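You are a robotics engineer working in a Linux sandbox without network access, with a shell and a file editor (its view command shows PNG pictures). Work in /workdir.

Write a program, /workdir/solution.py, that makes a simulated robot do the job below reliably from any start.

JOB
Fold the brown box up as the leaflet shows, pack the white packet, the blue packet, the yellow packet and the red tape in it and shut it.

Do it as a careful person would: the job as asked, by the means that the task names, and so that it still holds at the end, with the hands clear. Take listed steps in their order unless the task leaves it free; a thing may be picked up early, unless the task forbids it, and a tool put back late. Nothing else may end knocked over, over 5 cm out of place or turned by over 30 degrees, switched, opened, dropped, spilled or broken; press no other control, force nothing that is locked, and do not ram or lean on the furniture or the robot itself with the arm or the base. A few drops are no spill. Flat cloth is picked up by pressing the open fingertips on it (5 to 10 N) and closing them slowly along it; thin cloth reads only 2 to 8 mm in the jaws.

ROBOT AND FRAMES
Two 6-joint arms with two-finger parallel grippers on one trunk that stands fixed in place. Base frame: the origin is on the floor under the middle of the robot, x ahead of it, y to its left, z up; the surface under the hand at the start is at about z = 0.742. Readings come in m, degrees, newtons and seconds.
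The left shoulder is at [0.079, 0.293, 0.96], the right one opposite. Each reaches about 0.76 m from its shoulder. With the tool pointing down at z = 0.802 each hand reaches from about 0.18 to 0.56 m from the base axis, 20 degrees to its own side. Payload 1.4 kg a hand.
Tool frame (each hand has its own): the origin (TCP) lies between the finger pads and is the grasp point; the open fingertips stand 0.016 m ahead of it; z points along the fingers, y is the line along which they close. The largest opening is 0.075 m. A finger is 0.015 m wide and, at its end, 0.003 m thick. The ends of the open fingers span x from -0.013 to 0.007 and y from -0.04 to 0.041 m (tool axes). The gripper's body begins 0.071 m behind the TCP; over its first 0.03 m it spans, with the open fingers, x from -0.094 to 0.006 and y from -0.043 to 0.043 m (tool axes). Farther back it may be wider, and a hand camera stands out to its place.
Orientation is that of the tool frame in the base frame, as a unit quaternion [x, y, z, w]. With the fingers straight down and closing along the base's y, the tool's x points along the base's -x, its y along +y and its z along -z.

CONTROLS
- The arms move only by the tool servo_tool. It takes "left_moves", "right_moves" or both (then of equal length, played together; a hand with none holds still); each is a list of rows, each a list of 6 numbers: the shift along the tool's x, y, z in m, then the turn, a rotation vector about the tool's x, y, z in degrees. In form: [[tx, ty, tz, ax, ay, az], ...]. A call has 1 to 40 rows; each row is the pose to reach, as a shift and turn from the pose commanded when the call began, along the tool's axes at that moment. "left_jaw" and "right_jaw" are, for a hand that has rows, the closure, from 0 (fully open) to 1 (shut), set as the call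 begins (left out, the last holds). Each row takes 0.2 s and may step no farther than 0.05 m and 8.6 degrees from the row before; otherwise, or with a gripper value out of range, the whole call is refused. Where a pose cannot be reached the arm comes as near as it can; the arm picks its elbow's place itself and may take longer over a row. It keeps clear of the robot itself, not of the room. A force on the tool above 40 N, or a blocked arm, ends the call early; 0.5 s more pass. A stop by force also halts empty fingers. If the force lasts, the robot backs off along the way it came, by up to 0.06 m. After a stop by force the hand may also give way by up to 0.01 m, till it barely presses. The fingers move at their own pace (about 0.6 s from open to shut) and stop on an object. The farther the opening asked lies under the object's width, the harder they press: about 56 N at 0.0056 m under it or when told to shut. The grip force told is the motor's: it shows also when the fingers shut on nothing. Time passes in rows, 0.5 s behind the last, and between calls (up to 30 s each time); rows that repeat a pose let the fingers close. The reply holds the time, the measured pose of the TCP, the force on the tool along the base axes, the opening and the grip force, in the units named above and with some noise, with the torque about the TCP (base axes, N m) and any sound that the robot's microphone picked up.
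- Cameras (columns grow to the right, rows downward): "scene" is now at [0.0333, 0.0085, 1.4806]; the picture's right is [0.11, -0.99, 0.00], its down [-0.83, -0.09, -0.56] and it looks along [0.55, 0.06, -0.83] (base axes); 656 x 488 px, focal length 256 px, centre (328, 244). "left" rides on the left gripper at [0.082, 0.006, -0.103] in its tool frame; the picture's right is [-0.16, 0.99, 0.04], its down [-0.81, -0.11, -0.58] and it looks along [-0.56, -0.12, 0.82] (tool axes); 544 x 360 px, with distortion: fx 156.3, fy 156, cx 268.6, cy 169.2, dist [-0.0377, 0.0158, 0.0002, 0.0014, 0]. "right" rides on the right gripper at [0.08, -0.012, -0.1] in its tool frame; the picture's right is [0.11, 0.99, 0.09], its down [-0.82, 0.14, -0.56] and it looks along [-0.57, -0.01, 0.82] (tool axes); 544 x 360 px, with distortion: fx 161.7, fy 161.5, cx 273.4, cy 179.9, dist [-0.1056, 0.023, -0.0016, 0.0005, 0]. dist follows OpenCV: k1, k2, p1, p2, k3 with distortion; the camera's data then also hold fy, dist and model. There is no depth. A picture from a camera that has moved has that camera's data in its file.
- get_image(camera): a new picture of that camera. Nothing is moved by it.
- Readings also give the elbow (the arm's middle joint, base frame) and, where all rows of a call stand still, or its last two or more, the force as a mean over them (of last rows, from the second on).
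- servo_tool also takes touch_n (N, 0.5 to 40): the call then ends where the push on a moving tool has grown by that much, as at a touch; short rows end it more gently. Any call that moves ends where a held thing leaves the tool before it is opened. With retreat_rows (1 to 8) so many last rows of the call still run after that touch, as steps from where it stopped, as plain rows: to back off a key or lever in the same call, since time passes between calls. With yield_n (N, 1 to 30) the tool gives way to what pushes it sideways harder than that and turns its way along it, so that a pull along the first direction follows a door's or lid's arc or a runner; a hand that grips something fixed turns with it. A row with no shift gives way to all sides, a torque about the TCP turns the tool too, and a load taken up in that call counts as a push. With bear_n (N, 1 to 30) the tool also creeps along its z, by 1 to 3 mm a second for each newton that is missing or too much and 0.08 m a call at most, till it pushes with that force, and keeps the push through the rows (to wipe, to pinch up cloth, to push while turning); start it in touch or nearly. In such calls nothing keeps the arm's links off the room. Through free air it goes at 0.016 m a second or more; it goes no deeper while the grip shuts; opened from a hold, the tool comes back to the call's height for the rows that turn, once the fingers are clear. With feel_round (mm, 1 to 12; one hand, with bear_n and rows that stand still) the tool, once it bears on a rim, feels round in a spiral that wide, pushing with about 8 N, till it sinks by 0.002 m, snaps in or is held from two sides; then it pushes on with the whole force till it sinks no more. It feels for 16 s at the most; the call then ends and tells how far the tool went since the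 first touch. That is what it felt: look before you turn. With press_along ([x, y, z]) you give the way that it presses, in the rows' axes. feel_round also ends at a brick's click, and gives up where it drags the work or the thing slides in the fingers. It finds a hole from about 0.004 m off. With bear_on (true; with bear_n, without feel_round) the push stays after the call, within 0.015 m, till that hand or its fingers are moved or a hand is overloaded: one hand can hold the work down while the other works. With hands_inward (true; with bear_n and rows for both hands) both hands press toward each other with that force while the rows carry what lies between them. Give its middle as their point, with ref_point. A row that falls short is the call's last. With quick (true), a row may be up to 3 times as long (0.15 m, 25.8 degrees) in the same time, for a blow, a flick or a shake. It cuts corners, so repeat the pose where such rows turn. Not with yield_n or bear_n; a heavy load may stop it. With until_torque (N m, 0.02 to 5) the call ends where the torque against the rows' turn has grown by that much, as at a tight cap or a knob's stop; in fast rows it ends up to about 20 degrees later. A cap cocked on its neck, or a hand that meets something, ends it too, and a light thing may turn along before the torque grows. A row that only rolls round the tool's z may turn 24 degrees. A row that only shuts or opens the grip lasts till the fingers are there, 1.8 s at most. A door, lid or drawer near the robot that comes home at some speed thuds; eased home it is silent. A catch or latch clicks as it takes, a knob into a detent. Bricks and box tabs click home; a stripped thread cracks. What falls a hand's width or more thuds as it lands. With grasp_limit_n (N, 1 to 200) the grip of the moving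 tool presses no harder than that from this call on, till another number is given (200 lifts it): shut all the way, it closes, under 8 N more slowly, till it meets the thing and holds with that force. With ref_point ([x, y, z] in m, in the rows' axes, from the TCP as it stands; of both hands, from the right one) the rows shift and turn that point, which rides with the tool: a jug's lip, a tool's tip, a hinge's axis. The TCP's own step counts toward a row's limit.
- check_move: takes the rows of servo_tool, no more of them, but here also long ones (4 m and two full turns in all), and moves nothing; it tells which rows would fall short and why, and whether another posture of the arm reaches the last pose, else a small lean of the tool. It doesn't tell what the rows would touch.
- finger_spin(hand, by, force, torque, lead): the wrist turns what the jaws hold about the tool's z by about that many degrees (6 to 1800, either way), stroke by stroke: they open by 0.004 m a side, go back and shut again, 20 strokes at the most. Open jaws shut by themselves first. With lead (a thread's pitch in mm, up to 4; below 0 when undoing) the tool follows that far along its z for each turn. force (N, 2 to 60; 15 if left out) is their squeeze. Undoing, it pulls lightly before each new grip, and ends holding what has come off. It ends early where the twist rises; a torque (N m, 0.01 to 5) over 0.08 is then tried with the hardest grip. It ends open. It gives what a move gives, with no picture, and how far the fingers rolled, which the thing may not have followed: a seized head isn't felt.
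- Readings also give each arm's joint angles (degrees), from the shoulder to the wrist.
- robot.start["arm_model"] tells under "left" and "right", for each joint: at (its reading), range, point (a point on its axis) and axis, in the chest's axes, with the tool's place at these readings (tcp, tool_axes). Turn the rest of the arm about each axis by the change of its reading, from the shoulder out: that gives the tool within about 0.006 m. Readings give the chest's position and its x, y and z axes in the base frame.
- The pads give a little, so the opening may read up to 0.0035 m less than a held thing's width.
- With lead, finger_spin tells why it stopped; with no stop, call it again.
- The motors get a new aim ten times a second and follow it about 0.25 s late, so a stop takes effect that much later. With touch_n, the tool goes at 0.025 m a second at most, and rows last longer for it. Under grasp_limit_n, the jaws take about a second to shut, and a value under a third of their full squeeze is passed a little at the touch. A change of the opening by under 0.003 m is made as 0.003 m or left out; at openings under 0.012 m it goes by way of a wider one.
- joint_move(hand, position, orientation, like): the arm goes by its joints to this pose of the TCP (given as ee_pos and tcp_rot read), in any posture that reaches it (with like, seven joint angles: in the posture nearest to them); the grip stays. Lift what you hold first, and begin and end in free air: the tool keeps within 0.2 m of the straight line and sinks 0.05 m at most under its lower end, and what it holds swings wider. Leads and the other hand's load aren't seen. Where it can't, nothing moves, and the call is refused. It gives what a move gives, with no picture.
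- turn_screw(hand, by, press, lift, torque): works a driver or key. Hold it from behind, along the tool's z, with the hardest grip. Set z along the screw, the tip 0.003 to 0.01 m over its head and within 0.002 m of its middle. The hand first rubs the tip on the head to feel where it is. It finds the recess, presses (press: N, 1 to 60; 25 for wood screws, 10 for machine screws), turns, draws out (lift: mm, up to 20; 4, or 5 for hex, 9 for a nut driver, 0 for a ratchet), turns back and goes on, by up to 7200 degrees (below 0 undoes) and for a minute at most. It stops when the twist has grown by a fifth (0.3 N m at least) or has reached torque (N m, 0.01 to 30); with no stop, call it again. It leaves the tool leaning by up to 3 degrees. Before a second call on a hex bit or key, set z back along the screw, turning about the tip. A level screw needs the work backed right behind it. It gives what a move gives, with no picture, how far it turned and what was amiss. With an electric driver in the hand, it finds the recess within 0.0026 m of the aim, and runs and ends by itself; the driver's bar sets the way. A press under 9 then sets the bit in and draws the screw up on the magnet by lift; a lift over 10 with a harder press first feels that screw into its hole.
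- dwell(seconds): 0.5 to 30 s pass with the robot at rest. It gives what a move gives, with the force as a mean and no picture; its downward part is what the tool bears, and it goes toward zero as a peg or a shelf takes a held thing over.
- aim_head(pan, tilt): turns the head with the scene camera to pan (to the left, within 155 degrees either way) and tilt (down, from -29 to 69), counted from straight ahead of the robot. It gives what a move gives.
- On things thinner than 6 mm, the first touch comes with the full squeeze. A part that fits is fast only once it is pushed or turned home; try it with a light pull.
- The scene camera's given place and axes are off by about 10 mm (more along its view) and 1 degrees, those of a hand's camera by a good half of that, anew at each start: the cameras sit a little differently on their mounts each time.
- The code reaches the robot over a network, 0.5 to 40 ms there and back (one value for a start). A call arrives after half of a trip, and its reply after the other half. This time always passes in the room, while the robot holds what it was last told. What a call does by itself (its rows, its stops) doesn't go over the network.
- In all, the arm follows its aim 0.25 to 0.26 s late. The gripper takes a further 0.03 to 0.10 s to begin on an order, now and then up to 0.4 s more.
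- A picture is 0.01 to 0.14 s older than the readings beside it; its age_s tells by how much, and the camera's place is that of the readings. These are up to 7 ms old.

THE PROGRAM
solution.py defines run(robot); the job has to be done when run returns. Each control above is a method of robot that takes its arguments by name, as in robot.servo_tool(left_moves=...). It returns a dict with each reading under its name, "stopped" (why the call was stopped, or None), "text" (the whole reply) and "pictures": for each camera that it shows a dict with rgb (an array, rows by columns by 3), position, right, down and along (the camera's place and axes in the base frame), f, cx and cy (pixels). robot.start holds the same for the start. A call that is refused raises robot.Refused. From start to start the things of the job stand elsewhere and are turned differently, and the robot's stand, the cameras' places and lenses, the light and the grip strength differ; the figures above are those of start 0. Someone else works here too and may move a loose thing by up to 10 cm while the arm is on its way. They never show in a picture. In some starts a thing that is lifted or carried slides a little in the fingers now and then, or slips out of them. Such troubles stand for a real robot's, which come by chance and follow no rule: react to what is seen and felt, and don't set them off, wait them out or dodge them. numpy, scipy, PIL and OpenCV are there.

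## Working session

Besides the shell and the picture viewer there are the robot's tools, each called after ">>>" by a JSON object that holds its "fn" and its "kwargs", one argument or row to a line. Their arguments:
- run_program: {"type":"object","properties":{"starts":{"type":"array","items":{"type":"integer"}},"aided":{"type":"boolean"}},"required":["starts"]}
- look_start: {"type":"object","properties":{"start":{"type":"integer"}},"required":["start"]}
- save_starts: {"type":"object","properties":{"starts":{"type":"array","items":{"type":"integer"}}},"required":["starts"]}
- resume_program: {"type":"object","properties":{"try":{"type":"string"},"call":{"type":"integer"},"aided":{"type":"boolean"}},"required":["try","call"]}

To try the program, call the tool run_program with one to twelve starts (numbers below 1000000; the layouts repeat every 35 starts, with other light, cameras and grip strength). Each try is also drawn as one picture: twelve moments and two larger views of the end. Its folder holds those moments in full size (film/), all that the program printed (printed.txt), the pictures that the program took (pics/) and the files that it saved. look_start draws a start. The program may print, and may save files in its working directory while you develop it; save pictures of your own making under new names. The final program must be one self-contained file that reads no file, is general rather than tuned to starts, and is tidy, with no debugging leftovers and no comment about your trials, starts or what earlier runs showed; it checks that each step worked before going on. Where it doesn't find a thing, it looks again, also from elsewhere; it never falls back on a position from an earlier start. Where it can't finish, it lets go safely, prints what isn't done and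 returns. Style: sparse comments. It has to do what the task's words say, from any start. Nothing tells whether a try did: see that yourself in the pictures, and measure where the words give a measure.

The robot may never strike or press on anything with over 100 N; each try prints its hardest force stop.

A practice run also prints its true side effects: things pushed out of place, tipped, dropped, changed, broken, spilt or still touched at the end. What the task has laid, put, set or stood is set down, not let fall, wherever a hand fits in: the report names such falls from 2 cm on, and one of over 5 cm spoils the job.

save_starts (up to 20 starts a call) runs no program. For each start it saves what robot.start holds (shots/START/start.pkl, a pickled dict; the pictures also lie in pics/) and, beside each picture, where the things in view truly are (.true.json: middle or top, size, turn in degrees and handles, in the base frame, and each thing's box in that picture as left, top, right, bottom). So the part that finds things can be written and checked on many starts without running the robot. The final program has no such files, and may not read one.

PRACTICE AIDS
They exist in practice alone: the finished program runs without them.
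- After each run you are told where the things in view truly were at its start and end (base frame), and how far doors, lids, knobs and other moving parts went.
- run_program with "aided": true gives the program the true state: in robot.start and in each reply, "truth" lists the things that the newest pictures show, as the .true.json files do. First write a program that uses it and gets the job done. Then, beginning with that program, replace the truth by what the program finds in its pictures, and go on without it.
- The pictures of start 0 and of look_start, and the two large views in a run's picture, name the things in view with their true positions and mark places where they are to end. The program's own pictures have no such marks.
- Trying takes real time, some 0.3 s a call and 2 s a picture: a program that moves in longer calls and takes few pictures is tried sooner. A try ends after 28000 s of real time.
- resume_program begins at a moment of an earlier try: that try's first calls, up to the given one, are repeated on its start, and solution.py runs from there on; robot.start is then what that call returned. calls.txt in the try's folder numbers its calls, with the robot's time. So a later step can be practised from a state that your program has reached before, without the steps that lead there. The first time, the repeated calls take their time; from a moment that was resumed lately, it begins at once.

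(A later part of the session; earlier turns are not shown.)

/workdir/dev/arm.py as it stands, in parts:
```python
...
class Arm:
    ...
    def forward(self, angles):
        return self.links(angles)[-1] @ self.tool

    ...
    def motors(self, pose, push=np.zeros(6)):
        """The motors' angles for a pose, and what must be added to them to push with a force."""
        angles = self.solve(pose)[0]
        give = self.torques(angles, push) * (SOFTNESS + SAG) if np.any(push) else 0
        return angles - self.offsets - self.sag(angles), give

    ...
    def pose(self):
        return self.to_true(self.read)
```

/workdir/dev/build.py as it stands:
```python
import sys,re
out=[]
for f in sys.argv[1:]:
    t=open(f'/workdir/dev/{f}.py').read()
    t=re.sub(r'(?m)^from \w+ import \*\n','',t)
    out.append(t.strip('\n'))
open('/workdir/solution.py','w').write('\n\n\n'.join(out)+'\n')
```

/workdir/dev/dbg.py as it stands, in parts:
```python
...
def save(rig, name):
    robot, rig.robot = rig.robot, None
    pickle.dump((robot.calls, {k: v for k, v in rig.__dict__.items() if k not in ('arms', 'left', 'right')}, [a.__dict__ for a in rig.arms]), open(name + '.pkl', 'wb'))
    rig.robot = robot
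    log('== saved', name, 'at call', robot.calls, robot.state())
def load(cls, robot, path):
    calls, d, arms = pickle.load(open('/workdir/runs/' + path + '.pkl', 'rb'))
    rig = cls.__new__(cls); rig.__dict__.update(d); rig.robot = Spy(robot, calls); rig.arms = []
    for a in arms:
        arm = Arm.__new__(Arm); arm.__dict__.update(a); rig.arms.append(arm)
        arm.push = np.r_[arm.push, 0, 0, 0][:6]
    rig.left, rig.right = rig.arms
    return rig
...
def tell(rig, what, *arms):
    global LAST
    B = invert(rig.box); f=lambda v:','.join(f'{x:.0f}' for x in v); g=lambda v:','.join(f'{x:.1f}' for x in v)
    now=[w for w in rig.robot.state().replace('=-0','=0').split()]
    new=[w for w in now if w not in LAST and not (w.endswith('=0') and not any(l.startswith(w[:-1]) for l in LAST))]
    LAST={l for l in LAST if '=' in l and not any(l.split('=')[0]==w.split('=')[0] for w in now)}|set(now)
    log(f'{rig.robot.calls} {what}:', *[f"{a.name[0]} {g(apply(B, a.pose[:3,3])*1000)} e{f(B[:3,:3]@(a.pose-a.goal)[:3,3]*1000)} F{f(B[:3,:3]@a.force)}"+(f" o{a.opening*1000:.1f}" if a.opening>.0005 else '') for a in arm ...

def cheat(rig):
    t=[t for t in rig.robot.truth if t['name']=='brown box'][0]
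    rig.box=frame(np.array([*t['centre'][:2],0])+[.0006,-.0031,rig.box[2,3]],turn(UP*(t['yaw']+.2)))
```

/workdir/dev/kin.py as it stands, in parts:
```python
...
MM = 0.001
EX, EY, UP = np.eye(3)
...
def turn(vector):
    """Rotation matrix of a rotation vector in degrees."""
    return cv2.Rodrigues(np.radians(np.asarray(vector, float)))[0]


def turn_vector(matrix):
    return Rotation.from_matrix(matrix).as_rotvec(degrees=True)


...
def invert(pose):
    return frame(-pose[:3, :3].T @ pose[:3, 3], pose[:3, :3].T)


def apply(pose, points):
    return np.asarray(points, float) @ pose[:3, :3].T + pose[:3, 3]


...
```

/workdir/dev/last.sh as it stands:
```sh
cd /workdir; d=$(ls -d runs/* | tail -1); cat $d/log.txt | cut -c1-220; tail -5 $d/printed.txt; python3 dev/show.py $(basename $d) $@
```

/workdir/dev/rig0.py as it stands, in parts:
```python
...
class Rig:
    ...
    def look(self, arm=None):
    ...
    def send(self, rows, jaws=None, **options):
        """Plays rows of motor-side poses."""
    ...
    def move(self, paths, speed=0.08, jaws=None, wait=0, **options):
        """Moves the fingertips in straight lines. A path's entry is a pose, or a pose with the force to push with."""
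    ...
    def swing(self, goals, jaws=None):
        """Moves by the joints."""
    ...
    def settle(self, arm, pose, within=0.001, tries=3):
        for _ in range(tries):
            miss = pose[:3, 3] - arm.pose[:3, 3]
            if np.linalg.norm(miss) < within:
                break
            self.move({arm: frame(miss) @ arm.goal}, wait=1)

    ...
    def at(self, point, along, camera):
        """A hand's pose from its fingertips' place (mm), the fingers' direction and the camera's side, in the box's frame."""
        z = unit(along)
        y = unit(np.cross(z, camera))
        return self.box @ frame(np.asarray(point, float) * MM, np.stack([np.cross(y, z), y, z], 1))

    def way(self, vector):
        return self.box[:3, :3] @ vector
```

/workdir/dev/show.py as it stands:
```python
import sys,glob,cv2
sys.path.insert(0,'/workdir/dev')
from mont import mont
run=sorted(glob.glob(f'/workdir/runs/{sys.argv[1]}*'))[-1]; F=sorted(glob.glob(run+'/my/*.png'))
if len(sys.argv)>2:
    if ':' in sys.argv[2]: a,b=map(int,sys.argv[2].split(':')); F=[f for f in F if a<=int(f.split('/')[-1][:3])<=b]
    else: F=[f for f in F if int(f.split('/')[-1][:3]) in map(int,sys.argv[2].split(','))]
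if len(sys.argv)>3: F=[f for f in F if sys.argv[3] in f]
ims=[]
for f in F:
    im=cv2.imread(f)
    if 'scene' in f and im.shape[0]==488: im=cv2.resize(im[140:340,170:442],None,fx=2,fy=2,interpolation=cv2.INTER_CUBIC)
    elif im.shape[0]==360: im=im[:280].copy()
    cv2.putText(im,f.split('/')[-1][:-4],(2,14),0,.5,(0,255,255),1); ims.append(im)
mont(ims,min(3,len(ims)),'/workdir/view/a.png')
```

```bash
cd /workdir/dev; cat > x2.py <<'E'
from dbg import *
def run(robot):
    rig = load(Rig, robot, '018_start21/survey')
    L,R=rig.arms
    for out,h,cam,length,grip,N,M,step in ((EY,[-108,93,0.],EX,58,5,12,.05,8),(-EX,[-91.5,60,0.],EY,51,8,18,.2,8),(-EX,[-87.5,250,0.],EY,43.5,8,18,.2,20)):
        ax=np.cross(out,UP); cheat(rig)
        def P(d,z,tilt,jaw,N=0,M=0):
            T=turn(ax*tilt); n=T@out
            p=rig.at(h+out*d+UP*z+n*jaw*500,-T@UP,cam)
            return p,np.r_[-N*UP,np.cross(rig.way(-n*(jaw/2+.002)),-N*UP)+rig.way(ax*M)]
        def say(w,r):
            B=invert(rig.box)@R.pose
            f=apply(B,[[0,R.opening/2,0],[0,-R.opening/2,0]])*1000-h
            tell(rig,w+f" {np.c_[f@out,f[:,2]].ravel()} r{rig.way(ax)@turn_vector(R.pose[:3,:3]@R.goal[:3,:3].T):.1f} g{r['right_grip_force']}",R)
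        d=-4; j=(length+11)*MM; t0=-np.degrees(2.6*MM/j)
        rig.swing({R:P(d,35,t0,j)[0]},{R:j}); rig.move({R:P(d,6,t0,j)}); rig.settle(R,P(d,6,t0,j)[0])
        say('down',rig.move({R:P(d,1.5,t0,j,3)},speed=.03,wait=1))
        say('press',rig.move({R:P(d,1.5,t0,j,N)},speed=.03,wait=1))
        say('pinch',rig.move({R:P(d,1.5,t0,j-.007,N)},jaws={R:0},grasp_limit_n=grip,wait=1))
        rig.look(R); j=R.opening
        rows=[]
        for t in np.arange(step,41,step):
            R.goal,R.push=P(d,1.5,t,j,N,M); a,g=R.motors(R.goal,R.push); rows.append(R.forward(a+g))
        say('tilt',rig.send({R:rows},quick=True)); rig.look(R)
        rig.move({R:P(d,3,40,j)}); say('open',rig.move({R:P(d,8,40,.075)},jaws={R:.075}))
        say('off',rig.move({R:P(d-20,50,30,.075)}))
    rig.robot.dwell(seconds=20); tell(rig,'later',R); save(rig,'ear')
E
python3 build.py kin arm vis0 rig0 dbg x2
```

```text
(no output)
```

>>> {"fn": "resume_program", "kwargs": {
  "try": "018_start21",
  "call": 34,
  "aided": true
}}

```text
start 21: the program ran to its end; ended at 64 s after 11 calls; force stops 1, the hardest at 45 N; side effects: kit box left back ear is still touched; picture: runs/023_start21/film.png
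truly, at the start (base frame, m): brown box middle [0.386, -0.063, 0.75], turned 173.0 degrees; white packet middle [0.472, 0.172, 0.759], turned 78.0 degrees; brown box inside top [0.386, -0.065, 0.751], turned 173.0 degrees; blue packet middle [0.594, 0.135, 0.759], turned 65.0 degrees; yellow packet middle [0.4, 0.222, 0.758], turned -19.0 degrees; red tape middle [0.324, 0.18, 0.758], turned 21.0 degrees; brown box right side middle [0.27, -0.05, 0.75], turned to 0.0 degrees (shut 90.0, open 0.0); brown box right back ear middle [0.256, -0.171, 0.75], turned to 0.0 degrees (shut 90.0, open 0.0); brown box inner wall middle [0.407, 0.115, 0.75], turned to 0.0 degrees (shut 90.0, open 0.0); brown box wall top middle [0.404, 0.087, 0.75], turned to -0.0 degrees (shut 90.0, open 0.0); brown box right front ear middle [0.284, 0.072, 0.75], turned to -0.0 degrees (shut 90.0, open 0.0); brown box back wall middle [0.373, -0.185, 0.75], turned to -0.0 degrees (shut 90.0, open 0.0); brown box front wall middle [0.4, 0.058, 0.75], turned to -0.0 degrees (shut 90.0, open 0.0); small buffing wheel middle [0.301, 0.381, 0.755], turned -74.0 degrees; knurled nut middle [0.372, 0.382, 0.756], turned 108.0 degrees; large buffing wheel middle [0.226, 0.389, 0.755], turned -97.0 degrees
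truly, at the end (base frame, m): brown box middle [0.406, -0.063, 0.75], turned 177.0 degrees; white packet middle [0.472, 0.172, 0.759], turned 78.0 degrees; brown box inside top [0.406, -0.065, 0.751], turned 177.0 degrees; blue packet middle [0.594, 0.135, 0.759], turned 65.0 degrees; yellow packet middle [0.4, 0.222, 0.758], turned -19.0 degrees; red tape middle [0.324, 0.18, 0.758], turned 21.0 degrees; brown box left back ear middle [0.517, -0.191, 0.75], turned to 0.0 degrees (shut 90.0, open 0.0); brown box back wall middle [0.4, -0.185, 0.75], turned to 0.0 degrees (shut 90.0, open 0.0); brown box left side middle [0.523, -0.069, 0.75], turned to 0.0 degrees (shut 90.0, open 0.0); brown box left lid wing middle [0.5, -0.311, 0.75], turned to 0.0 degrees (shut 90.0, open 0.0); box leaflet middle [0.665, -0.13, 0.881], turned -91.0 degrees; brown box lid middle [0.393, -0.302, 0.75], turned to -0.0 degrees (shut 90.0, open 0.0); brown box right back ear middle [0.283, -0.178, 0.75], turned to 0.0 degrees (shut 90.0, open 0.0); brown box left front ear middle [0.53, 0.053, 0.75], turned to 0.0 degrees (shut 90.0, open 0.0); brown box right side middle [0.289, -0.057, 0.75], turned to 0.0 degrees (shut 90.0, open 0.0); brown box front wall middle [0.413, 0.059, 0.75], turned to -0.0 degrees (shut 90.0, open 0.0)
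truly, parts that move: brown box right side turns from 90 (shut) to 0 (open) degrees: 0 at the start, 0 to 0 on the way, 0 at the end; brown box right back ear turns from 90 (shut) to 0 (open) degrees: 0 at the start, 0 to 0 on the way, 0 at the end; brown box inner wall turns from 90 (shut) to 0 (open) degrees: 0 at the start, 0 to 0 on the way, 0 at the end; brown box wall top turns from 90 (shut) to 0 (open) degrees: -0 at the start, -0 to -0 on the way, -0 at the end; brown box right front ear turns from 90 (shut) to 0 (open) degrees: -0 at the start, -0 to -0 on the way, -0 at the end; brown box back wall turns from 90 (shut) to 0 (open) degrees: -0 at the start, -0 to -0 on the way, 0 at the end; brown box front wall turns from 90 (shut) to 0 (open) degrees: -0 at the start, -0 to -0 on the way, -0 at the end; brown box lid flap turns from 90 (shut) to 0 (open) degrees: 0 at the start, 0 to 0 on the way, -0 at the end
```

```bash
bash /workdir/dev/last.sh
```

```text
39 down [-4.6  2.9 64.3  1.2] r0.8 g0.0: r -108.2,122.8,2.0 e-0,-1,2 F0,-1,8 o68.9 | box386,-63,750/173/0
40 press [-2.  -0.8 66.6 -0.9] r2.0 g0.1: r -109.0,125.3,-0.8 e-1,2,-1 F-1,-2,12 o68.6 |
41 pinch [ 3.4 -0.8 57.5 -1. ] r1.9 g0.2: r -109.0,123.4,-0.9 e-1,3,-1 F-2,1,12 o54.1 | box386,-63,750/174/0
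  # 43 servo_tool stopped in row 5 (right hand): the force on the tool passed its limit at 45 N (the readings are from after the stop); the commanded pose is now the measured one ['stops so far: 1, the hardest at 45 N', 
43 tilt [-0.7  5.9 28.9 24.1] r0.0 g0.0: r -112.3,107.1,15.0 e0,0,0 F4,3,1 o34.8 | box391,-64,750/175/0
  # 45 servo_tool None ['right hand out of reach, approached as far as the arm can: row 2 (row 2: joint 4 at its end (1 is at the shoulder); short by 0.005 m and 2.0 degrees)', 'stops so far: 1, the hardest at 45 N']
```

```bash
cd /workdir; python3 -c "
import cv2,glob,numpy as np
F=sorted(glob.glob('runs/023_start21/film/*'));print(F)
im=[cv2.resize(cv2.imread(f)[60:360,200:560],None,fx=2,fy=2,interpolation=cv2.INTER_CUBIC) for f in (F[-4],F[-1])]
b=cv2.imread('runs/023_start21/my/042_right.png'); b=cv2.resize(b,(907,600))
cv2.imwrite('view/a.png',np.hstack(im+[b]))"
```

```text
['runs/023_start21/film/00_46s.png', 'runs/023_start21/film/01_46s.png', 'runs/023_start21/film/02_51s.png', 'runs/023_start21/film/03_51s.png', 'runs/023_start21/film/04_51s.png', 'runs/023_start21/film/05_57s.png', 'runs/023_start21/film/06_57s.png', 'runs/023_start21/film/07_63s.png', 'runs/023_start21/film/08_63s.png', 'runs/023_start21/film/09_63s.png', 'runs/023_start21/film/10_64s.png', 'runs/023_start21/film/11_64s.png']
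```

View /workdir/view/a.png

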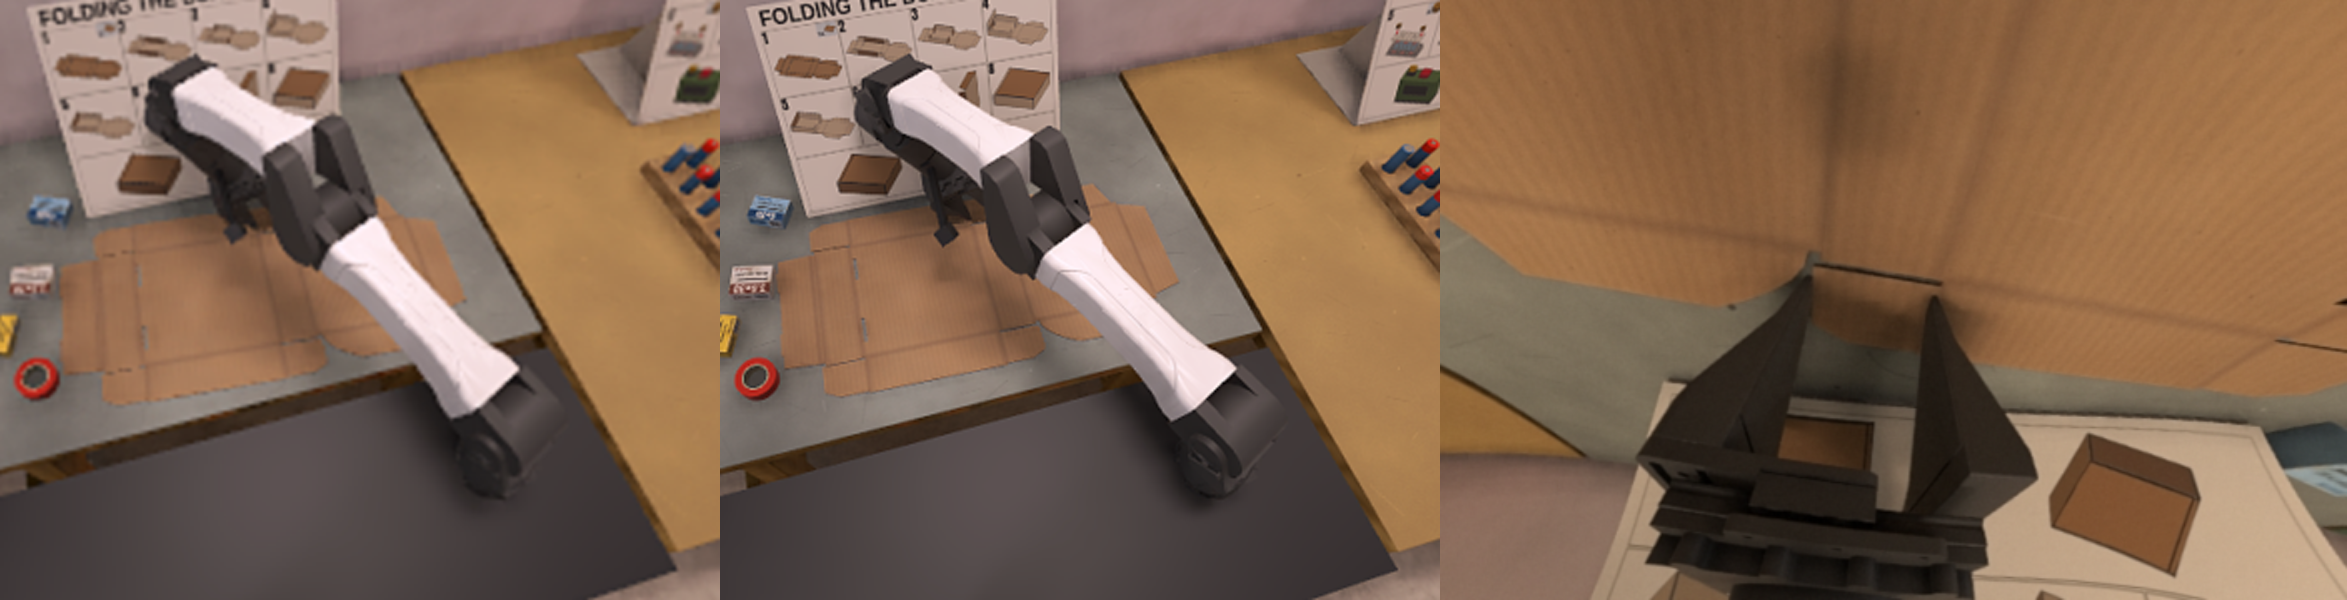

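```bash
cd /workdir/dev; python3 - <<'E'
s=open('x2.py').read()
s=s.replace("((EY,[-108,93,0.],EX,58,5,12,.05,8),(-EX,[-91.5,60,0.],EY,51,8,18,.2,8),(-EX,[-87.5,250,0.],EY,43.5,8,18,.2,20))","((-EX,[-91.5,60,0.],EY,51,8,18,.2,8),(-EX,[-87.5,250,0.],EY,43.5,8,18,.2,20),(EY,[122,93,0.],EX,58,5,12,.05,8))")
open('x2.py','w').write(s)
E
python3 build.py kin arm vis0 rig0 dbg x2
```

```text
(no output)
```

>>> {"fn": "resume_program", "kwargs": {
  "try": "018_start21",
  "call": 34,
  "aided": true
}}

```text
start 21: the program ran to its end; ended at 91 s after 34 calls; force stops 0; side effects: kit box right side is still touched; picture: runs/024_start21/film.png
truly, at the start (base frame, m): brown box middle [0.386, -0.063, 0.75], turned 173.0 degrees; white packet middle [0.472, 0.172, 0.759], turned 78.0 degrees; brown box inside top [0.386, -0.065, 0.751], turned 173.0 degrees; blue packet middle [0.594, 0.135, 0.759], turned 65.0 degrees; yellow packet middle [0.4, 0.222, 0.758], turned -19.0 degrees; red tape middle [0.324, 0.18, 0.758], turned 21.0 degrees; brown box right side middle [0.27, -0.05, 0.75], turned to 0.0 degrees (shut 90.0, open 0.0); brown box right back ear middle [0.256, -0.171, 0.75], turned to 0.0 degrees (shut 90.0, open 0.0); brown box inner wall middle [0.407, 0.115, 0.75], turned to 0.0 degrees (shut 90.0, open 0.0); brown box wall top middle [0.404, 0.087, 0.75], turned to -0.0 degrees (shut 90.0, open 0.0); brown box right front ear middle [0.284, 0.072, 0.75], turned to -0.0 degrees (shut 90.0, open 0.0); brown box back wall middle [0.373, -0.185, 0.75], turned to -0.0 degrees (shut 90.0, open 0.0); brown box front wall middle [0.4, 0.058, 0.75], turned to -0.0 degrees (shut 90.0, open 0.0); small buffing wheel middle [0.301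, 0.381, 0.755], turned -74.0 degrees; knurled nut middle [0.372, 0.382, 0.756], turned 108.0 degrees; large buffing wheel middle [0.226, 0.389, 0.755], turned -97.0 degrees
truly, at the end (base frame, m): brown box middle [0.389, -0.063, 0.75], turned 174.0 degrees; white packet middle [0.472, 0.172, 0.759], turned 78.0 degrees; brown box inside top [0.389, -0.065, 0.751], turned 174.0 degrees; blue packet middle [0.594, 0.135, 0.759], turned 65.0 degrees; yellow packet middle [0.4, 0.222, 0.758], turned -19.0 degrees; red tape middle [0.324, 0.18, 0.758], turned 21.0 degrees; brown box right back ear middle [0.26, -0.172, 0.75], turned to 0.1 degrees (shut 90.0, open 0.0); brown box right lid wing middle [0.257, -0.293, 0.75], turned to 0.0 degrees (shut 90.0, open 0.0); brown box back wall middle [0.376, -0.185, 0.75], turned to 0.0 degrees (shut 90.0, open 0.0); brown box right side middle [0.273, -0.051, 0.75], turned to -0.0 degrees (shut 90.0, open 0.0); brown box lid middle [0.364, -0.301, 0.75], turned to -0.0 degrees (shut 90.0, open 0.0); brown box left back ear middle [0.493, -0.197, 0.751], turned to 0.0 degrees (shut 90.0, open 0.0); brown box right front ear middle [0.286, 0.071, 0.75], turned to 0.0 degrees (shut 90.0, open 0.0); brown box lid flap middle [0.352, -0.413, 0.75], turned to 0.1 degrees (shut 90.0, open 0.0); polishing case middle [0.211, 0.621, 0.785], turned -91.0 degrees; brown box left side middle [0.506, -0.076, 0.751], turned to 2.6 degrees (shut 90.0, open 0.0)
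truly, parts that move: brown box right side turns from 90 (shut) to 0 (open) degrees: 0 at the start, 0 to 0 on the way, -0 at the end; brown box right back ear turns from 90 (shut) to 0 (open) degrees: 0 at the start, 0 to 0.1 on the way, 0.1 at the end; brown box inner wall turns from 90 (shut) to 0 (open) degrees: 0 at the start, 0 to 0 on the way, 0 at the end; brown box wall top turns from 90 (shut) to 0 (open) degrees: -0 at the start, -0 to -0 on the way, -0 at the end; brown box right front ear turns from 90 (shut) to 0 (open) degrees: -0 at the start, -0 to -0 on the way, 0 at the end; brown box back wall turns from 90 (shut) to 0 (open) degrees: -0 at the start, -0 to -0 on the way, 0 at the end; brown box front wall turns from 90 (shut) to 0 (open) degrees: -0 at the start, -0 to -0 on the way, 0 at the end; brown box lid flap turns from 90 (shut) to 0 (open) degrees: 0 at the start, 0 to 0.1 on the way, 0.1 at the end
```

```bash
bash /workdir/dev/last.sh
```

```text
39 down [-4.6  1.2 57.3 -1.4] r-0.1 g0.2: r -117.8,59.2,-0.1 e1,-1,-0 F-2,-2,8 o61.9 | box386,-63,750/173/0
40 press [-4.7 -2.8 57.3 -5.5] r-0.1 g0.4: r -117.8,58.5,-4.2 e1,-1,-4 F0,0,18 o62.1 |
41 pinch [-4.7 -2.2 55.  -4.5] r0.2 g8.8: r -116.6,58.2,-3.4 e-2,-2,-4 F-0,1,16 o59.8 | box387,-63,750/173/0 Ls=1
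43 tilt [-10.3  -1.5  24.2  24.8] r-2.7 g0.0: r -98.4,61.2,11.7 e12,1,-9 F2,-0,19 o43.4 | Ls=3
46 open [-3.9  8.4 53.6 56.3] r-0.2 g0.0: r -116.3,59.7,32.3 e-0,-0,0 F1,0,-0 o74.9 | box388,-63,750/174/0
47 off [-23.9  50.   41.   87.4] r-0.0 g0.1: r -100.1,60.7,68.7 e-0,1,-0 F1,-0,-1 o74.9 |
53 down [-6.5  1.9 49.  -1.1] r-0.3 g0.1: r -108.8,250.0,0.4 e2,-0,0 F1,-1,6 o55.6 |
54 press [-6.8 -1.8 48.5 -4.7] r-0.3 g0.1: r -108.3,249.4,-3.2 e2,-1,-3 F3,1,20 o55.4 |
55 pinch [-4.9 -0.9 41.4 -3.3] r-0.2 g10.6: r -105.8,247.6,-2.1 e1,-2,-2 F-3,-1,16 o46.3 | box389,-63,750/174/0
57 tilt [-10.1  -1.2  13.   16.2] r-2.9 g0.1: r -88.9,250.3,7.5 e12,0,-9 F2,-2,18 o28.9 | Lw=7
60 open [-2.8  9.4 54.5 57.6] r0.1 g0.0: r -113.4,250.7,33.5 e-1,1,1 F0,-2,-2 o74.9 |
61 off [-23.9  49.6  41.1  86.9] r-0.2 g0.0: r -96.1,250.3,68.2 e-0,0,-1 F1,1,-2 o74.9 |
67 down [-3.5  2.7 65.9  0.5] r0.3 g0.2: r 121.9,124.2,1.6 e-0,1,1 F-1,1,6 o69.4 |
  # 68 servo_tool None ["right hand out of reach, approached as far as the arm can: row 2 (row 2: the arm would meet the robot's body; short by 0.003 m and 1.0 degrees)"]
```

```bash
cd /workdir/dev; cat > x2.py <<'E'
from dbg import *
def run(robot):
    rig = load(Rig, robot, '018_start21/survey')
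    L,R=rig.arms
    for out,h,cam,length,grip,N,M,step in ((EY,[-45,330,0.],EX,43,12,26,.1,8),)*3:
        ax=np.cross(out,UP); cheat(rig)
        def P(d,z,tilt,jaw,N=0,M=0):
            T=turn(ax*tilt); n=T@out
            p=rig.at(h+out*d+UP*z+n*jaw*500,-T@UP,cam)
            return p,np.r_[-N*UP,np.cross(rig.way(-n*(jaw/2+.002)),-N*UP)+rig.way(ax*M)]
        def say(w,r):
            B=invert(rig.box)@R.pose
            f=apply(B,[[0,R.opening/2,0],[0,-R.opening/2,0]])*1000-h
            tell(rig,w+f" {np.c_[f@out,f[:,2]].ravel()} r{rig.way(ax)@turn_vector(R.pose[:3,:3]@R.goal[:3,:3].T):.1f} g{r['right_grip_force']}",R)
        d=-2; j=(length+9)*MM; t0=-np.degrees(2.6*MM/j)
        rig.swing({R:P(d,35,t0,j)[0]},{R:j}); rig.move({R:P(d,6,t0,j)}); rig.settle(R,P(d,6,t0,j)[0])
        say('down',rig.move({R:P(d,1.5,t0,j,3)},speed=.03,wait=1))
        say('press',rig.move({R:P(d,1.5,t0,j,N)},speed=.03,wait=1))
        say('pinch',rig.move({R:P(d,1.5,t0,j-.007,N)},jaws={R:0},grasp_limit_n=grip,wait=1))
        rig.look(R); j=R.opening
        for t in np.arange(3,60,6):
            say(f'tilt{t}',rig.move({R:P(d,1.5,t,j,N,M)})); rig.look(R)
            if R.opening<j-.005: break
        rig.move({R:P(d,3,t,j)}); say('open',rig.move({R:P(d,8,t,.075)},jaws={R:.075}))
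        say('off',rig.move({R:P(d-20,50,t,.075)}))
    rig.robot.dwell(seconds=20); tell(rig,'later',R); save(rig,'ear')
E
python3 build.py kin arm vis0 rig0 dbg x2
```

```text
(no output)
```

>>> {"fn": "resume_program", "kwargs": {
  "try": "018_start21",
  "call": 34,
  "aided": true
}}

```text
start 21: the program ran to its end; ended at 129 s after 67 calls; force stops 0; side effects: none; picture: runs/025_start21/film.png
truly, at the start (base frame, m): brown box middle [0.386, -0.063, 0.75], turned 173.0 degrees; white packet middle [0.472, 0.172, 0.759], turned 78.0 degrees; brown box inside top [0.386, -0.065, 0.751], turned 173.0 degrees; blue packet middle [0.594, 0.135, 0.759], turned 65.0 degrees; yellow packet middle [0.4, 0.222, 0.758], turned -19.0 degrees; red tape middle [0.324, 0.18, 0.758], turned 21.0 degrees; brown box right side middle [0.27, -0.05, 0.75], turned to 0.0 degrees (shut 90.0, open 0.0); brown box right back ear middle [0.256, -0.171, 0.75], turned to 0.0 degrees (shut 90.0, open 0.0); brown box inner wall middle [0.407, 0.115, 0.75], turned to 0.0 degrees (shut 90.0, open 0.0); brown box wall top middle [0.404, 0.087, 0.75], turned to -0.0 degrees (shut 90.0, open 0.0); brown box right front ear middle [0.284, 0.072, 0.75], turned to -0.0 degrees (shut 90.0, open 0.0); brown box back wall middle [0.373, -0.185, 0.75], turned to -0.0 degrees (shut 90.0, open 0.0); brown box front wall middle [0.4, 0.058, 0.75], turned to -0.0 degrees (shut 90.0, open 0.0); small buffing wheel middle [0.301, 0.381, 0.755], turned -74.0 degrees; knurled nut middle [0.372, 0.382, 0.756], turned 108.0 degrees; large buffing wheel middle [0.226, 0.389, 0.755], turned -97.0 degrees
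truly, at the end (base frame, m): brown box middle [0.377, -0.059, 0.75], turned 175.0 degrees; white packet middle [0.472, 0.172, 0.759], turned 78.0 degrees; brown box inside top [0.377, -0.061, 0.751], turned 175.0 degrees; blue packet middle [0.594, 0.135, 0.759], turned 65.0 degrees; yellow packet middle [0.4, 0.222, 0.758], turned -19.0 degrees; red tape middle [0.324, 0.18, 0.758], turned 21.0 degrees; brown box lid flap middle [0.349, -0.404, 0.765], turned to 44.0 degrees (shut 90.0, open 0.0); brown box lid middle [0.358, -0.298, 0.75], turned to -0.0 degrees (shut 90.0, open 0.0); brown box left lid wing middle [0.464, -0.31, 0.75], turned to 0.1 degrees (shut 90.0, open 0.0); brown box right lid wing middle [0.251, -0.292, 0.75], turned to 0.0 degrees (shut 90.0, open 0.0); brown box back wall middle [0.367, -0.181, 0.75], turned to 0.0 degrees (shut 90.0, open 0.0); brown box left back ear middle [0.484, -0.19, 0.75], turned to 0.1 degrees (shut 90.0, open 0.0); polishing case middle [0.211, 0.621, 0.785], turned -91.0 degrees; brown box right back ear middle [0.251, -0.171, 0.75], turned to 0.1 degrees (shut 90.0, open 0.0); large buffing wheel middle [0.226, 0.389, 0.755], turned -97.0 degrees; small buffing wheel middle [0.301, 0.381, 0.755], turned -74.0 degrees
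truly, parts that move: brown box right side turns from 90 (shut) to 0 (open) degrees: 0 at the start, 0 to 0 on the way, 0 at the end; brown box right back ear turns from 90 (shut) to 0 (open) degrees: 0 at the start, 0 to 0.1 on the way, 0.1 at the end; brown box inner wall turns from 90 (shut) to 0 (open) degrees: 0 at the start, 0 to 0 on the way, 0 at the end; brown box wall top turns from 90 (shut) to 0 (open) degrees: -0 at the start, -0 to -0 on the way, -0 at the end; brown box right front ear turns from 90 (shut) to 0 (open) degrees: -0 at the start, -0 to -0 on the way, -0 at the end; brown box back wall turns from 90 (shut) to 0 (open) degrees: -0 at the start, -0 to -0 on the way, 0 at the end; brown box front wall turns from 90 (shut) to 0 (open) degrees: -0 at the start, -0 to -0 on the way, -0 at the end; brown box lid flap turns from 90 (shut) to 0 (open) degrees: 0 at the start, 0 to 90.6 on the way, 44 at the end
```

```bash
bash /workdir/dev/last.sh
```

```text
38 down [-1.6  2.3 50.3 -0.2] r0.0 g0.1: r -46.6,354.3,1.1 e-2,0,1 F-1,1,7 o52.0 | box386,-63,750/173/0
39 press [-0.4 -2.1 51.5 -4.2] r0.5 g0.3: r -46.1,355.6,-3.2 e-1,2,-3 F0,0,27 o52.0 |
40 pinch [-0.7 -1.8 42.6 -3.7] r0.3 g15.0: r -46.1,350.9,-2.7 e-1,0,-3 F-1,2,26 o43.4 |
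42 tilt3 [-1.1 -1.2 41.8  1. ] r-0.0 g13.7: r -45.9,350.4,-0.1 e-1,1,-3 F-1,1,23 o42.9 | flap=6
44 tilt9 [-0.5 -1.3 42.   5.2] r-0.4 g12.0: r -45.3,350.7,2.0 e-0,1,-3 F0,1,24 o42.9 | flap=12
46 tilt15 [-3.  -1.1 38.3  9.3] r-0.8 g11.0: r -45.7,347.7,4.1 e-1,-1,-3 F-2,1,24 o42.6 | flap=18
48 tilt21 [-3.1 -1.9 36.7 12.6] r-1.0 g9.1: r -45.3,346.8,5.3 e-0,-1,-4 F1,1,26 o42.4 | flap=25
50 tilt27 [-3.6 -1.8 34.4 16.3] r-1.6 g8.3: r -45.2,345.4,7.2 e-0,-2,-4 F0,2,26 o42.1 | flap=30
52 tilt33 [-2.4 -2.4 31.8 19. ] r-0.9 g7.5: r -45.3,344.7,8.3 e-0,-1,-5 F2,1,24 o40.3 | flap=36
54 tilt39 [-2.4 -2.  28.9 22.2] r-1.2 g12.2: r -45.4,343.3,10.1 e-0,-2,-5 F1,2,25 o39.5 | flap=42
56 tilt45 [-2.9 -2.5 25.7 24.7] r-1.4 g12.2: r -45.6,341.4,11.1 e-1,-2,-6 F3,3,27 o39.5 | flap=47
58 tilt51 [-2.9 -3.  22.7 26.8] r-1.7 g11.5: r -45.5,339.9,11.9 e-1,-2,-6 F2,1,27 o39.3 | flap=53
60 tilt57 [-3.5 -3.2 19.  28.9] r-2.1 g11.5: r -45.8,337.8,12.9 e-1,-2,-7 F1,3,27 o39.3 | flap=59
  # 62 servo_tool stopped in row 7 (right hand): the held thing left the tool; the commanded pose is now the measured one ['stopped in row 7 (right hand): the held thing left the tool; the commanded pose is now the measu
63 open [ 1.1 10.5 40.9 73.9] r0.9 g0.0: r -45.1,351.0,42.2 e-0,3,3 F-0,-2,-1 o74.9 | box386,-62,750/174/0 flap=28
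64 off [-21.1  49.1  19.3 112.2] r0.4 g0.2: r -44.3,329.1,80.6 e1,1,-1 F-1,-1,-1 o74.9 |
70 down [ 0.5  2.2 51.4 -0.4] r-0.1 g0.1: r -46.1,355.9,0.9 e-1,2,1 F-2,0,7 o51.0 |
71 press [ 0.9 -2.1 52.  -4.3] r0.4 g1.1: r -45.7,356.5,-3.2 e-1,2,-3 F-0,-1,26 o51.2 |
72 pinch [ 1.3 -2.  40.8 -4. ] r-0.1 g0.7: r -45.5,351.0,-3.0 e-0,1,-3 F-1,-1,25 o39.5 |
74 tilt3 [-0.3 -1.3 36.1  0.7] r0.1 g10.2: r -45.8,347.9,-0.3 e-1,0,-3 F-1,1,24 o36.4 | flap=36
76 tilt9 [-1.  -1.2 34.5  4.2] r-0.4 g6.9: r -45.6,346.8,1.5 e-1,-1,-3 F1,1,26 o35.9 | flap=42
78 tilt15 [-1.5 -1.5 32.5  7.1] r-0.8 g11.5: r -45.1,345.5,2.8 e-0,-2,-4 F0,0,25 o35.1 | flap=48
80 tilt21 [-1.9 -1.9 30.6 10. ] r-0.9 g10.0: r -45.2,344.3,4.0 e-0,-2,-5 F2,0,27 o34.6 | flap=55
82 tilt27 [-2.1 -2.2 28.7 12.7] r-1.2 g8.4: r -45.2,343.3,5.3 e-0,-2,-5 F2,1,26 o34.3 | flap=61
85 open [-0.3  8.4 66.4 42.5] r0.1 g0.0: r -44.1,363.1,25.5 e1,2,0 F-1,-0,-1 o74.9 | box382,-57,750/175/0 flap=36
86 off [-21.5  49.7  45.1  84. ] r0.2 g0.0: r -44.6,341.8,66.8 e0,0,-0 F1,1,-1 o74.9 |
92 down [-0.8  2.5 50.7 -0.2] r-0.1 g0.1: r -46.4,355.0,1.1 e-1,1,1 F-2,1,8 o51.5 |
93 press [ 0.4 -2.6 51.8 -4.8] r0.4 g1.5: r -46.2,356.1,-3.7 e-1,2,-4 F-0,0,27 o51.5 |
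94 pinch [-0.5 -2.3 37.1 -4.3] r-0.2 g0.8: r -46.1,348.3,-3.3 e-1,-2,-4 F2,-0,26 o37.7 |
96 tilt3 [ 0.2 -1.6 29.1 -0.4] r-0.7 g4.8: r -45.7,344.6,-1.0 e-1,-2,-3 F2,-2,26 o28.9 | flap=53
99 open [-3.1  9.  71.5 12.7] r-0.2 g0.1: r -45.6,364.2,10.8 e-1,-1,1 F1,-1,-1 o74.6 | box377,-59,750/175/0 flap=44
100 off [-21.7  49.3  52.8  53.3] r0.0 g0.0: r -45.3,345.6,51.3 e-0,0,-1 F-1,0,-1 o74.6 |
101 later: r -45.3,345.6,51.3 e-0,0,-1 F-1,0,-1 o74.6 |
== saved ear at call 101 box377,-59,750/175/0 LBe=0 Lw=0 RBe=0 Rw=0 bw=0 flap=44 lid=-0
```

```bash
cd /workdir/dev
cat > x2.py <<'E'
from dbg import *
def run(robot):
    rig = load(Rig, robot, '025_start21/ear')
    L,R=rig.arms
    out,h,cam=EY,np.array([-45,330,0.]),EX
    ax=np.cross(out,UP)
    def P(d,a,M=0):
        n=turn(ax*a)@out
        return rig.at(h+n*d,-n,cam),np.r_[-UP*min(2,M*20),rig.way(ax*M)]
    def say(w,r):
        tell(rig,w+f" r{rig.way(ax)@turn_vector(R.pose[:3,:3]@R.goal[:3,:3].T):.1f} g{r['right_grip_force']} t{rig.way(ax)@r['right_ft_torque']:.2f}",R)
    now=lambda:[t['now'] for t in rig.robot.truth if t['name']=='brown box lid flap'][0]
    rig.move({R:P(65,100)}); rig.move({R:P(60,55)},jaws={R:.03},grasp_limit_n=200)
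    for top,dw in ((90,0),(90,15),(120,0),(120,15),(150,0),(150,15)):
        cheat(rig); a=now()
        rig.move({R:P(12,a)},wait=1); say('pinch',rig.move({R:P(12,a)},jaws={R:0},wait=1))
        say(f'to{top}',rig.move({R:[P(12,t,.2) for t in np.linspace(a,top,int((top-a)/6)+2)[1:]]}))
        if dw: say('dwell',rig.robot.dwell(seconds=dw)); rig.look(R)
        say('back',rig.move({R:[P(12,t,.05) for t in np.linspace(top,top-30,6)[1:]]}))
        say('open',rig.move({R:P(14,top-30)},jaws={R:.06},wait=2))
        say('open',rig.move({R:P(14,now())},wait=2))
    rig.robot.dwell(seconds=30); tell(rig,'later',R);rig.robot.dwell(seconds=30); tell(rig,'later',R); save(rig,'ear')
E
python3 build.py kin arm vis0 rig0 dbg x2
```

```text
(no output)
```

>>> {"fn": "resume_program", "kwargs": {
  "try": "025_start21",
  "call": 101,
  "aided": true
}}

```text
start 21: the program ran to its end; ended at 298 s after 46 calls; force stops 0; side effects: none; picture: runs/026_start21/film.png
truly, at the start (base frame, m): brown box middle [0.386, -0.063, 0.75], turned 173.0 degrees; white packet middle [0.472, 0.172, 0.759], turned 78.0 degrees; brown box inside top [0.386, -0.065, 0.751], turned 173.0 degrees; blue packet middle [0.594, 0.135, 0.759], turned 65.0 degrees; yellow packet middle [0.4, 0.222, 0.758], turned -19.0 degrees; red tape middle [0.324, 0.18, 0.758], turned 21.0 degrees; brown box right side middle [0.27, -0.05, 0.75], turned to 0.0 degrees (shut 90.0, open 0.0); brown box right back ear middle [0.256, -0.171, 0.75], turned to 0.0 degrees (shut 90.0, open 0.0); brown box inner wall middle [0.407, 0.115, 0.75], turned to 0.0 degrees (shut 90.0, open 0.0); brown box wall top middle [0.404, 0.087, 0.75], turned to -0.0 degrees (shut 90.0, open 0.0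); brown box right front ear middle [0.284, 0.072, 0.75], turned to -0.0 degrees (shut 90.0, open 0.0); brown box back wall middle [0.373, -0.185, 0.75], turned to -0.0 degrees (shut 90.0, open 0.0); brown box front wall middle [0.4, 0.058, 0.75], turned to -0.0 degrees (shut 90.0, open 0.0); small buffing wheel middle [0.301, 0.381, 0.755], turned -74.0 degrees; knurled nut middle [0.372, 0.382, 0.756], turned 108.0 degrees; large buffing wheel middle [0.226, 0.389, 0.755], turned -97.0 degrees
truly, at the end (base frame, m): brown box middle [0.358, -0.044, 0.75], turned 179.0 degrees; white packet middle [0.474, 0.18, 0.759], turned 72.0 degrees; brown box inside top [0.358, -0.045, 0.751], turned 179.0 degrees; blue packet middle [0.594, 0.135, 0.759], turned 65.0 degrees; yellow packet middle [0.4, 0.222, 0.758], turned -19.0 degrees; red tape middle [0.324, 0.191, 0.758], turned 19.0 degrees; brown box lid flap middle [0.35, -0.375, 0.771], turned to 88.7 degrees (shut 90.0, open 0.0); brown box lid middle [0.352, -0.283, 0.75], turned to 0.0 degrees (shut 90.0, open 0.0); brown box left lid wing middle [0.459, -0.289, 0.75], turned to 0.5 degrees (shut 90.0, open 0.0); brown box right lid wing middle [0.245, -0.284, 0.75], turned to 0.0 degrees (shut 90.0, open 0.0); brown box back wall middle [0.355, -0.166, 0.75], turned to -0.0 degrees (shut 90.0, open 0.0); brown box left back ear middle [0.472, -0.169, 0.75], turned to 0.1 degrees (shut 90.0, open 0.0); brown box right back ear middle [0.238, -0.162, 0.75], turned to 0.1 degrees (shut 90.0, open 0.0); polishing case middle [0.211, 0.621, 0.785], turned -91.0 degrees; large buffing wheel middle [0.226, 0.389, 0.755], turned -97.0 degrees; small buffing wheel middle [0.301, 0.381, 0.755], turned -74.0 degrees
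truly, parts that move: brown box right side turns from 90 (shut) to 0 (open) degrees: 0 at the start, 0 to 0 on the way, 0 at the end; brown box right back ear turns from 90 (shut) to 0 (open) degrees: 0 at the start, 0 to 0.1 on the way, 0.1 at the end; brown box inner wall turns from 90 (shut) to 0 (open) degrees: 0 at the start, 0 to 0 on the way, 0 at the end; brown box wall top turns from 90 (shut) to 0 (open) degrees: -0 at the start, -0 to -0 on the way, -0 at the end; brown box right front ear turns from 90 (shut) to 0 (open) degrees: -0 at the start, -0 to -0 on the way, -0 at the end; brown box back wall turns from 90 (shut) to 0 (open) degrees: -0 at the start, -0 to -0 on the way, -0 at the end; brown box front wall turns from 90 (shut) to 0 (open) degrees: -0 at the start, -0 to -0 on the way, -0 at the end; brown box lid flap turns from 90 (shut) to 0 (open) degrees: 0 at the start, 0 to 149.8 on the way, 88.7 at the end
```

```bash
bash /workdir/dev/last.sh
```

```text
105 pinch r-0.3 g54.1 t0.00: r -44.8,339.2,11.3 e0,1,3 F0,-1,2 o2.1 | box378,-59,750/175/0 flap=43
106 to90 r0.1 g53.5 t-0.16: r -44.5,329.7,15.1 e1,-0,3 F-2,0,5 o2.1 | flap=90
107 back r0.0 g54.1 t-0.02: r -44.5,335.5,13.5 e0,-0,3 F0,0,3 o2.1 | box376,-59,750/175/0 flap=60
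108 open r-0.9 g0.1 t0.11: r -44.8,333.7,17.8 e0,-3,6 F-0,0,4 o59.8 | flap=46
109 open r-1.2 g0.1 t0.05: r -45.8,338.4,23.4 e-1,-1,13 F-0,-1,4 o59.8 |
111 pinch r-0.8 g54.1 t-0.02: r -42.9,336.3,10.5 e2,-2,2 F1,-0,2 o2.1 | box377,-58,750/175/0 flap=45
112 to90 r-0.0 g54.1 t-0.16: r -44.5,329.7,13.6 e0,-0,2 F-1,-1,3 o2.1 | box375,-59,751/176/1 flap=89
113 dwell r-0.0 g54.4 t-0.15: r -44.5,329.7,13.6 e0,-0,2 F-1,-1,3 o2.1 | box375,-59,751/176/0
115 back r-0.1 g53.6 t0.02: r -43.5,336.1,12.2 e1,0,2 F4,-3,3 o2.1 | box374,-60,750/176/0 flap=60
116 open r-1.8 g0.1 t-0.03: r -44.3,329.7,18.3 e1,-7,6 F-1,-1,1 o60.3 | flap=52
117 open r-1.9 g0.1 t0.12: r -45.0,332.8,21.7 e-0,-6,11 F-1,1,5 o60.1 |
119 pinch r-0.7 g53.9 t-0.05: r -45.3,335.4,13.4 e-0,-2,4 F0,0,0 o2.1 | box373,-58,750/176/0 flap=51
120 to120 r0.2 g53.6 t-0.12: r -43.8,322.5,12.1 e1,-2,2 F4,-1,5 o2.1 | box372,-59,750/176/0 flap=120
121 back r-0.0 g54.2 t0.00: r -43.9,330.0,14.7 e1,0,3 F2,-1,2 o2.1 | box371,-60,750/176/0 flap=90
122 open r-0.2 g0.0 t0.03: r -44.7,330.0,15.2 e0,0,1 F0,0,-0 o59.8 | box371,-59,750/177/0 flap=60
123 open r0.2 g0.0 t0.05: r -44.4,336.8,16.7 e1,-0,5 F1,-0,1 o59.8 |
125 pinch r-0.5 g53.8 t-0.01: r -45.7,335.3,14.0 e-1,-1,4 F1,-0,1 o2.1 | box367,-59,750/177/0
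126 to120 r0.5 g54.1 t-0.10: r -44.7,323.8,13.3 e0,-0,3 F3,0,4 o2.1 | box365,-59,750/177/0 flap=120
127 dwell r0.5 g54.3 t-0.05: r -44.7,323.8,13.3 e0,-0,3 F3,0,4 o2.1 |
129 back r0.4 g53.9 t-0.03: r -44.8,331.3,15.2 e0,1,3 F2,-1,4 o2.1 | box364,-60,750/177/0 flap=90
130 open r-0.2 g0.0 t0.00: r -45.3,330.9,15.5 e-0,1,2 F-1,-1,0 o59.5 | flap=71
131 open r-0.1 g0.1 t0.02: r -44.0,334.7,12.8 e1,0,-0 F0,-1,0 o59.5 |
133 pinch r-0.3 g54.0 t0.00: r -45.9,333.6,11.3 e-1,-0,-0 F-0,1,0 o2.1 | box363,-61,750/178/0
134 to150 r0.2 g54.3 t-0.15: r -45.5,321.2,5.9 e-0,2,-0 F3,2,2 o2.1 | box366,-60,750/177/0 flap=150
135 back r0.4 g54.2 t0.00: r -45.3,324.8,10.2 e-0,1,-0 F1,-1,2 o2.1 | box365,-58,750/177/0 flap=120
136 open r2.1 g0.2 t0.06: r -45.7,329.0,20.1 e-1,6,8 F-1,1,2 o59.3 | box364,-52,750/177/0 flap=79
137 open r0.2 g0.1 t0.01: r -44.3,333.1,13.0 e1,0,-1 F0,0,1 o59.5 | box363,-51,750/177/0
139 pinch r-0.3 g53.5 t-0.01: r -43.5,331.3,10.7 e1,-1,-1 F-1,0,-1 o2.1 | box363,-52,750/177/0
140 to150 r-0.1 g53.9 t-0.46: r -44.4,320.8,6.2 e1,1,0 F3,2,3 o2.1 | box362,-50,750/178/0 flap=149
141 dwell r-0.1 g53.8 t-0.29: r -44.4,320.8,6.2 e1,1,0 F3,2,3 o2.1 |
143 back r0.3 g53.7 t0.03: r -44.8,323.4,9.8 e0,-1,-1 F-3,-0,-0 o2.1 | box360,-49,750/178/0 flap=120
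144 open r1.6 g0.2 t0.02: r -46.1,328.6,20.2 e-1,6,8 F-0,1,2 o60.1 | box359,-44,750/178/0 flap=89
145 open r0.0 g0.1 t0.04: r -44.9,329.7,14.3 e0,-1,0 F1,-1,0 o60.3 | box358,-44,750/179/0
146 later: r -44.9,329.7,14.3 e0,-1,0 F1,-1,0 o60.3 |
147 later: r -44.9,329.7,14.3 e0,-1,0 F1,-1,0 o60.3 |
== saved ear at call 147 box358,-44,750/179/0 LBe=0 Lw=0 RBe=0 Rw=0 bw=-0 flap=89 lid=0
```

```bash
cd /workdir/dev; python3 - <<'E'
s=open('x2.py').read()
s=s.replace("((90,0),(90,15),(120,0),(120,15),(150,0),(150,15))","((120,0),(120,0),(120,3),(120,6),(120,15),(120,30),(120,120))")
s=s.replace("if dw: say('dwell',rig.robot.dwell(seconds=dw)); rig.look(R)","for k in range((dw+29)//30): say('dwell',rig.robot.dwell(seconds=min(30,dw)))")
s=s.replace("    rig.robot.dwell(seconds=30); tell(rig,'later',R);rig.robot.dwell(seconds=30); tell(rig,'later',R); ","    ")
open('x2.py','w').write(s)
E
python3 build.py kin arm vis0 rig0 dbg x2
```

```text
(no output)
```

>>> {"fn": "resume_program", "kwargs": {
  "try": "025_start21",
  "call": 101,
  "aided": true
}}

```text
start 21: the program ran to its end; ended at 377 s after 52 calls; force stops 0; side effects: none; picture: runs/027_start21/film.png
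truly, at the start (base frame, m): brown box middle [0.386, -0.063, 0.75], turned 173.0 degrees; white packet middle [0.472, 0.172, 0.759], turned 78.0 degrees; brown box inside top [0.386, -0.065, 0.751], turned 173.0 degrees; blue packet middle [0.594, 0.135, 0.759], turned 65.0 degrees; yellow packet middle [0.4, 0.222, 0.758], turned -19.0 degrees; red tape middle [0.324, 0.18, 0.758], turned 21.0 degrees; brown box right side middle [0.27, -0.05, 0.75], turned to 0.0 degrees (shut 90.0, open 0.0); brown box right back ear middle [0.256, -0.171, 0.75], turned to 0.0 degrees (shut 90.0, open 0.0); brown box inner wall middle [0.407, 0.115, 0.75], turned to 0.0 degrees (shut 90.0, open 0.0); brown box wall top middle [0.404, 0.087, 0.75], turned to -0.0 degrees (shut 90.0, open 0.0); brown box right front ear middle [0.284, 0.072, 0.75], turned to -0.0 degrees (shut 90.0, open 0.0); brown box back wall middle [0.373, -0.185, 0.75], turned to -0.0 degrees (shut 90.0, open 0.0); brown box front wall middle [0.4, 0.058, 0.75], turned to -0.0 degrees (shut 90.0, open 0.0); small buffing wheel middle [0.301, 0.381, 0.755], turned -74.0 degrees; knurled nut middle [0.372, 0.382, 0.756], turned 108.0 degrees; large buffing wheel middle [0.226, 0.389, 0.755], turned -97.0 degrees
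truly, at the end (base frame, m): brown box middle [0.337, -0.06, 0.75], turned -178.0 degrees; white packet middle [0.472, 0.172, 0.759], turned 78.0 degrees; brown box inside top [0.337, -0.061, 0.751], turned -178.0 degrees; blue packet middle [0.594, 0.135, 0.759], turned 65.0 degrees; yellow packet middle [0.4, 0.222, 0.758], turned -19.0 degrees; red tape middle [0.324, 0.18, 0.758], turned 21.0 degrees; brown box lid flap middle [0.347, -0.397, 0.77], turned to 71.1 degrees (shut 90.0, open 0.0); brown box lid middle [0.344, -0.299, 0.75], turned to 0.0 degrees (shut 90.0, open 0.0); brown box left lid wing middle [0.451, -0.299, 0.75], turned to 0.5 degrees (shut 90.0, open 0.0); brown box right lid wing middle [0.237, -0.306, 0.75], turned to 0.1 degrees (shut 90.0, open 0.0); brown box back wall middle [0.341, -0.182, 0.75], turned to -0.0 degrees (shut 90.0, open 0.0); brown box left back ear middle [0.458, -0.178, 0.75], turned to 0.1 degrees (shut 90.0, open 0.0); polishing case middle [0.211, 0.621, 0.785], turned -91.0 degrees; brown box right back ear middle [0.224, -0.185, 0.75], turned to 0.1 degrees (shut 90.0, open 0.0); large buffing wheel middle [0.226, 0.389, 0.755], turned -97.0 degrees; small buffing wheel middle [0.301, 0.381, 0.755], turned -74.0 degrees
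truly, parts that move: brown box right side turns from 90 (shut) to 0 (open) degrees: 0 at the start, 0 to 0 on the way, 0 at the end; brown box right back ear turns from 90 (shut) to 0 (open) degrees: 0 at the start, 0 to 0.1 on the way, 0.1 at the end; brown box inner wall turns from 90 (shut) to 0 (open) degrees: 0 at the start, 0 to 0 on the way, 0 at the end; brown box wall top turns from 90 (shut) to 0 (open) degrees: -0 at the start, -0 to -0 on the way, -0 at the end; brown box right front ear turns from 90 (shut) to 0 (open) degrees: -0 at the start, -0 to -0 on the way, -0 at the end; brown box back wall turns from 90 (shut) to 0 (open) degrees: -0 at the start, -0 to -0 on the way, -0 at the end; brown box front wall turns from 90 (shut) to 0 (open) degrees: -0 at the start, -0 to -0 on the way, -0 at the end; brown box lid flap turns from 90 (shut) to 0 (open) degrees: 44 at the start, 44 to 120.4 on the way, 71.1 at the end
```

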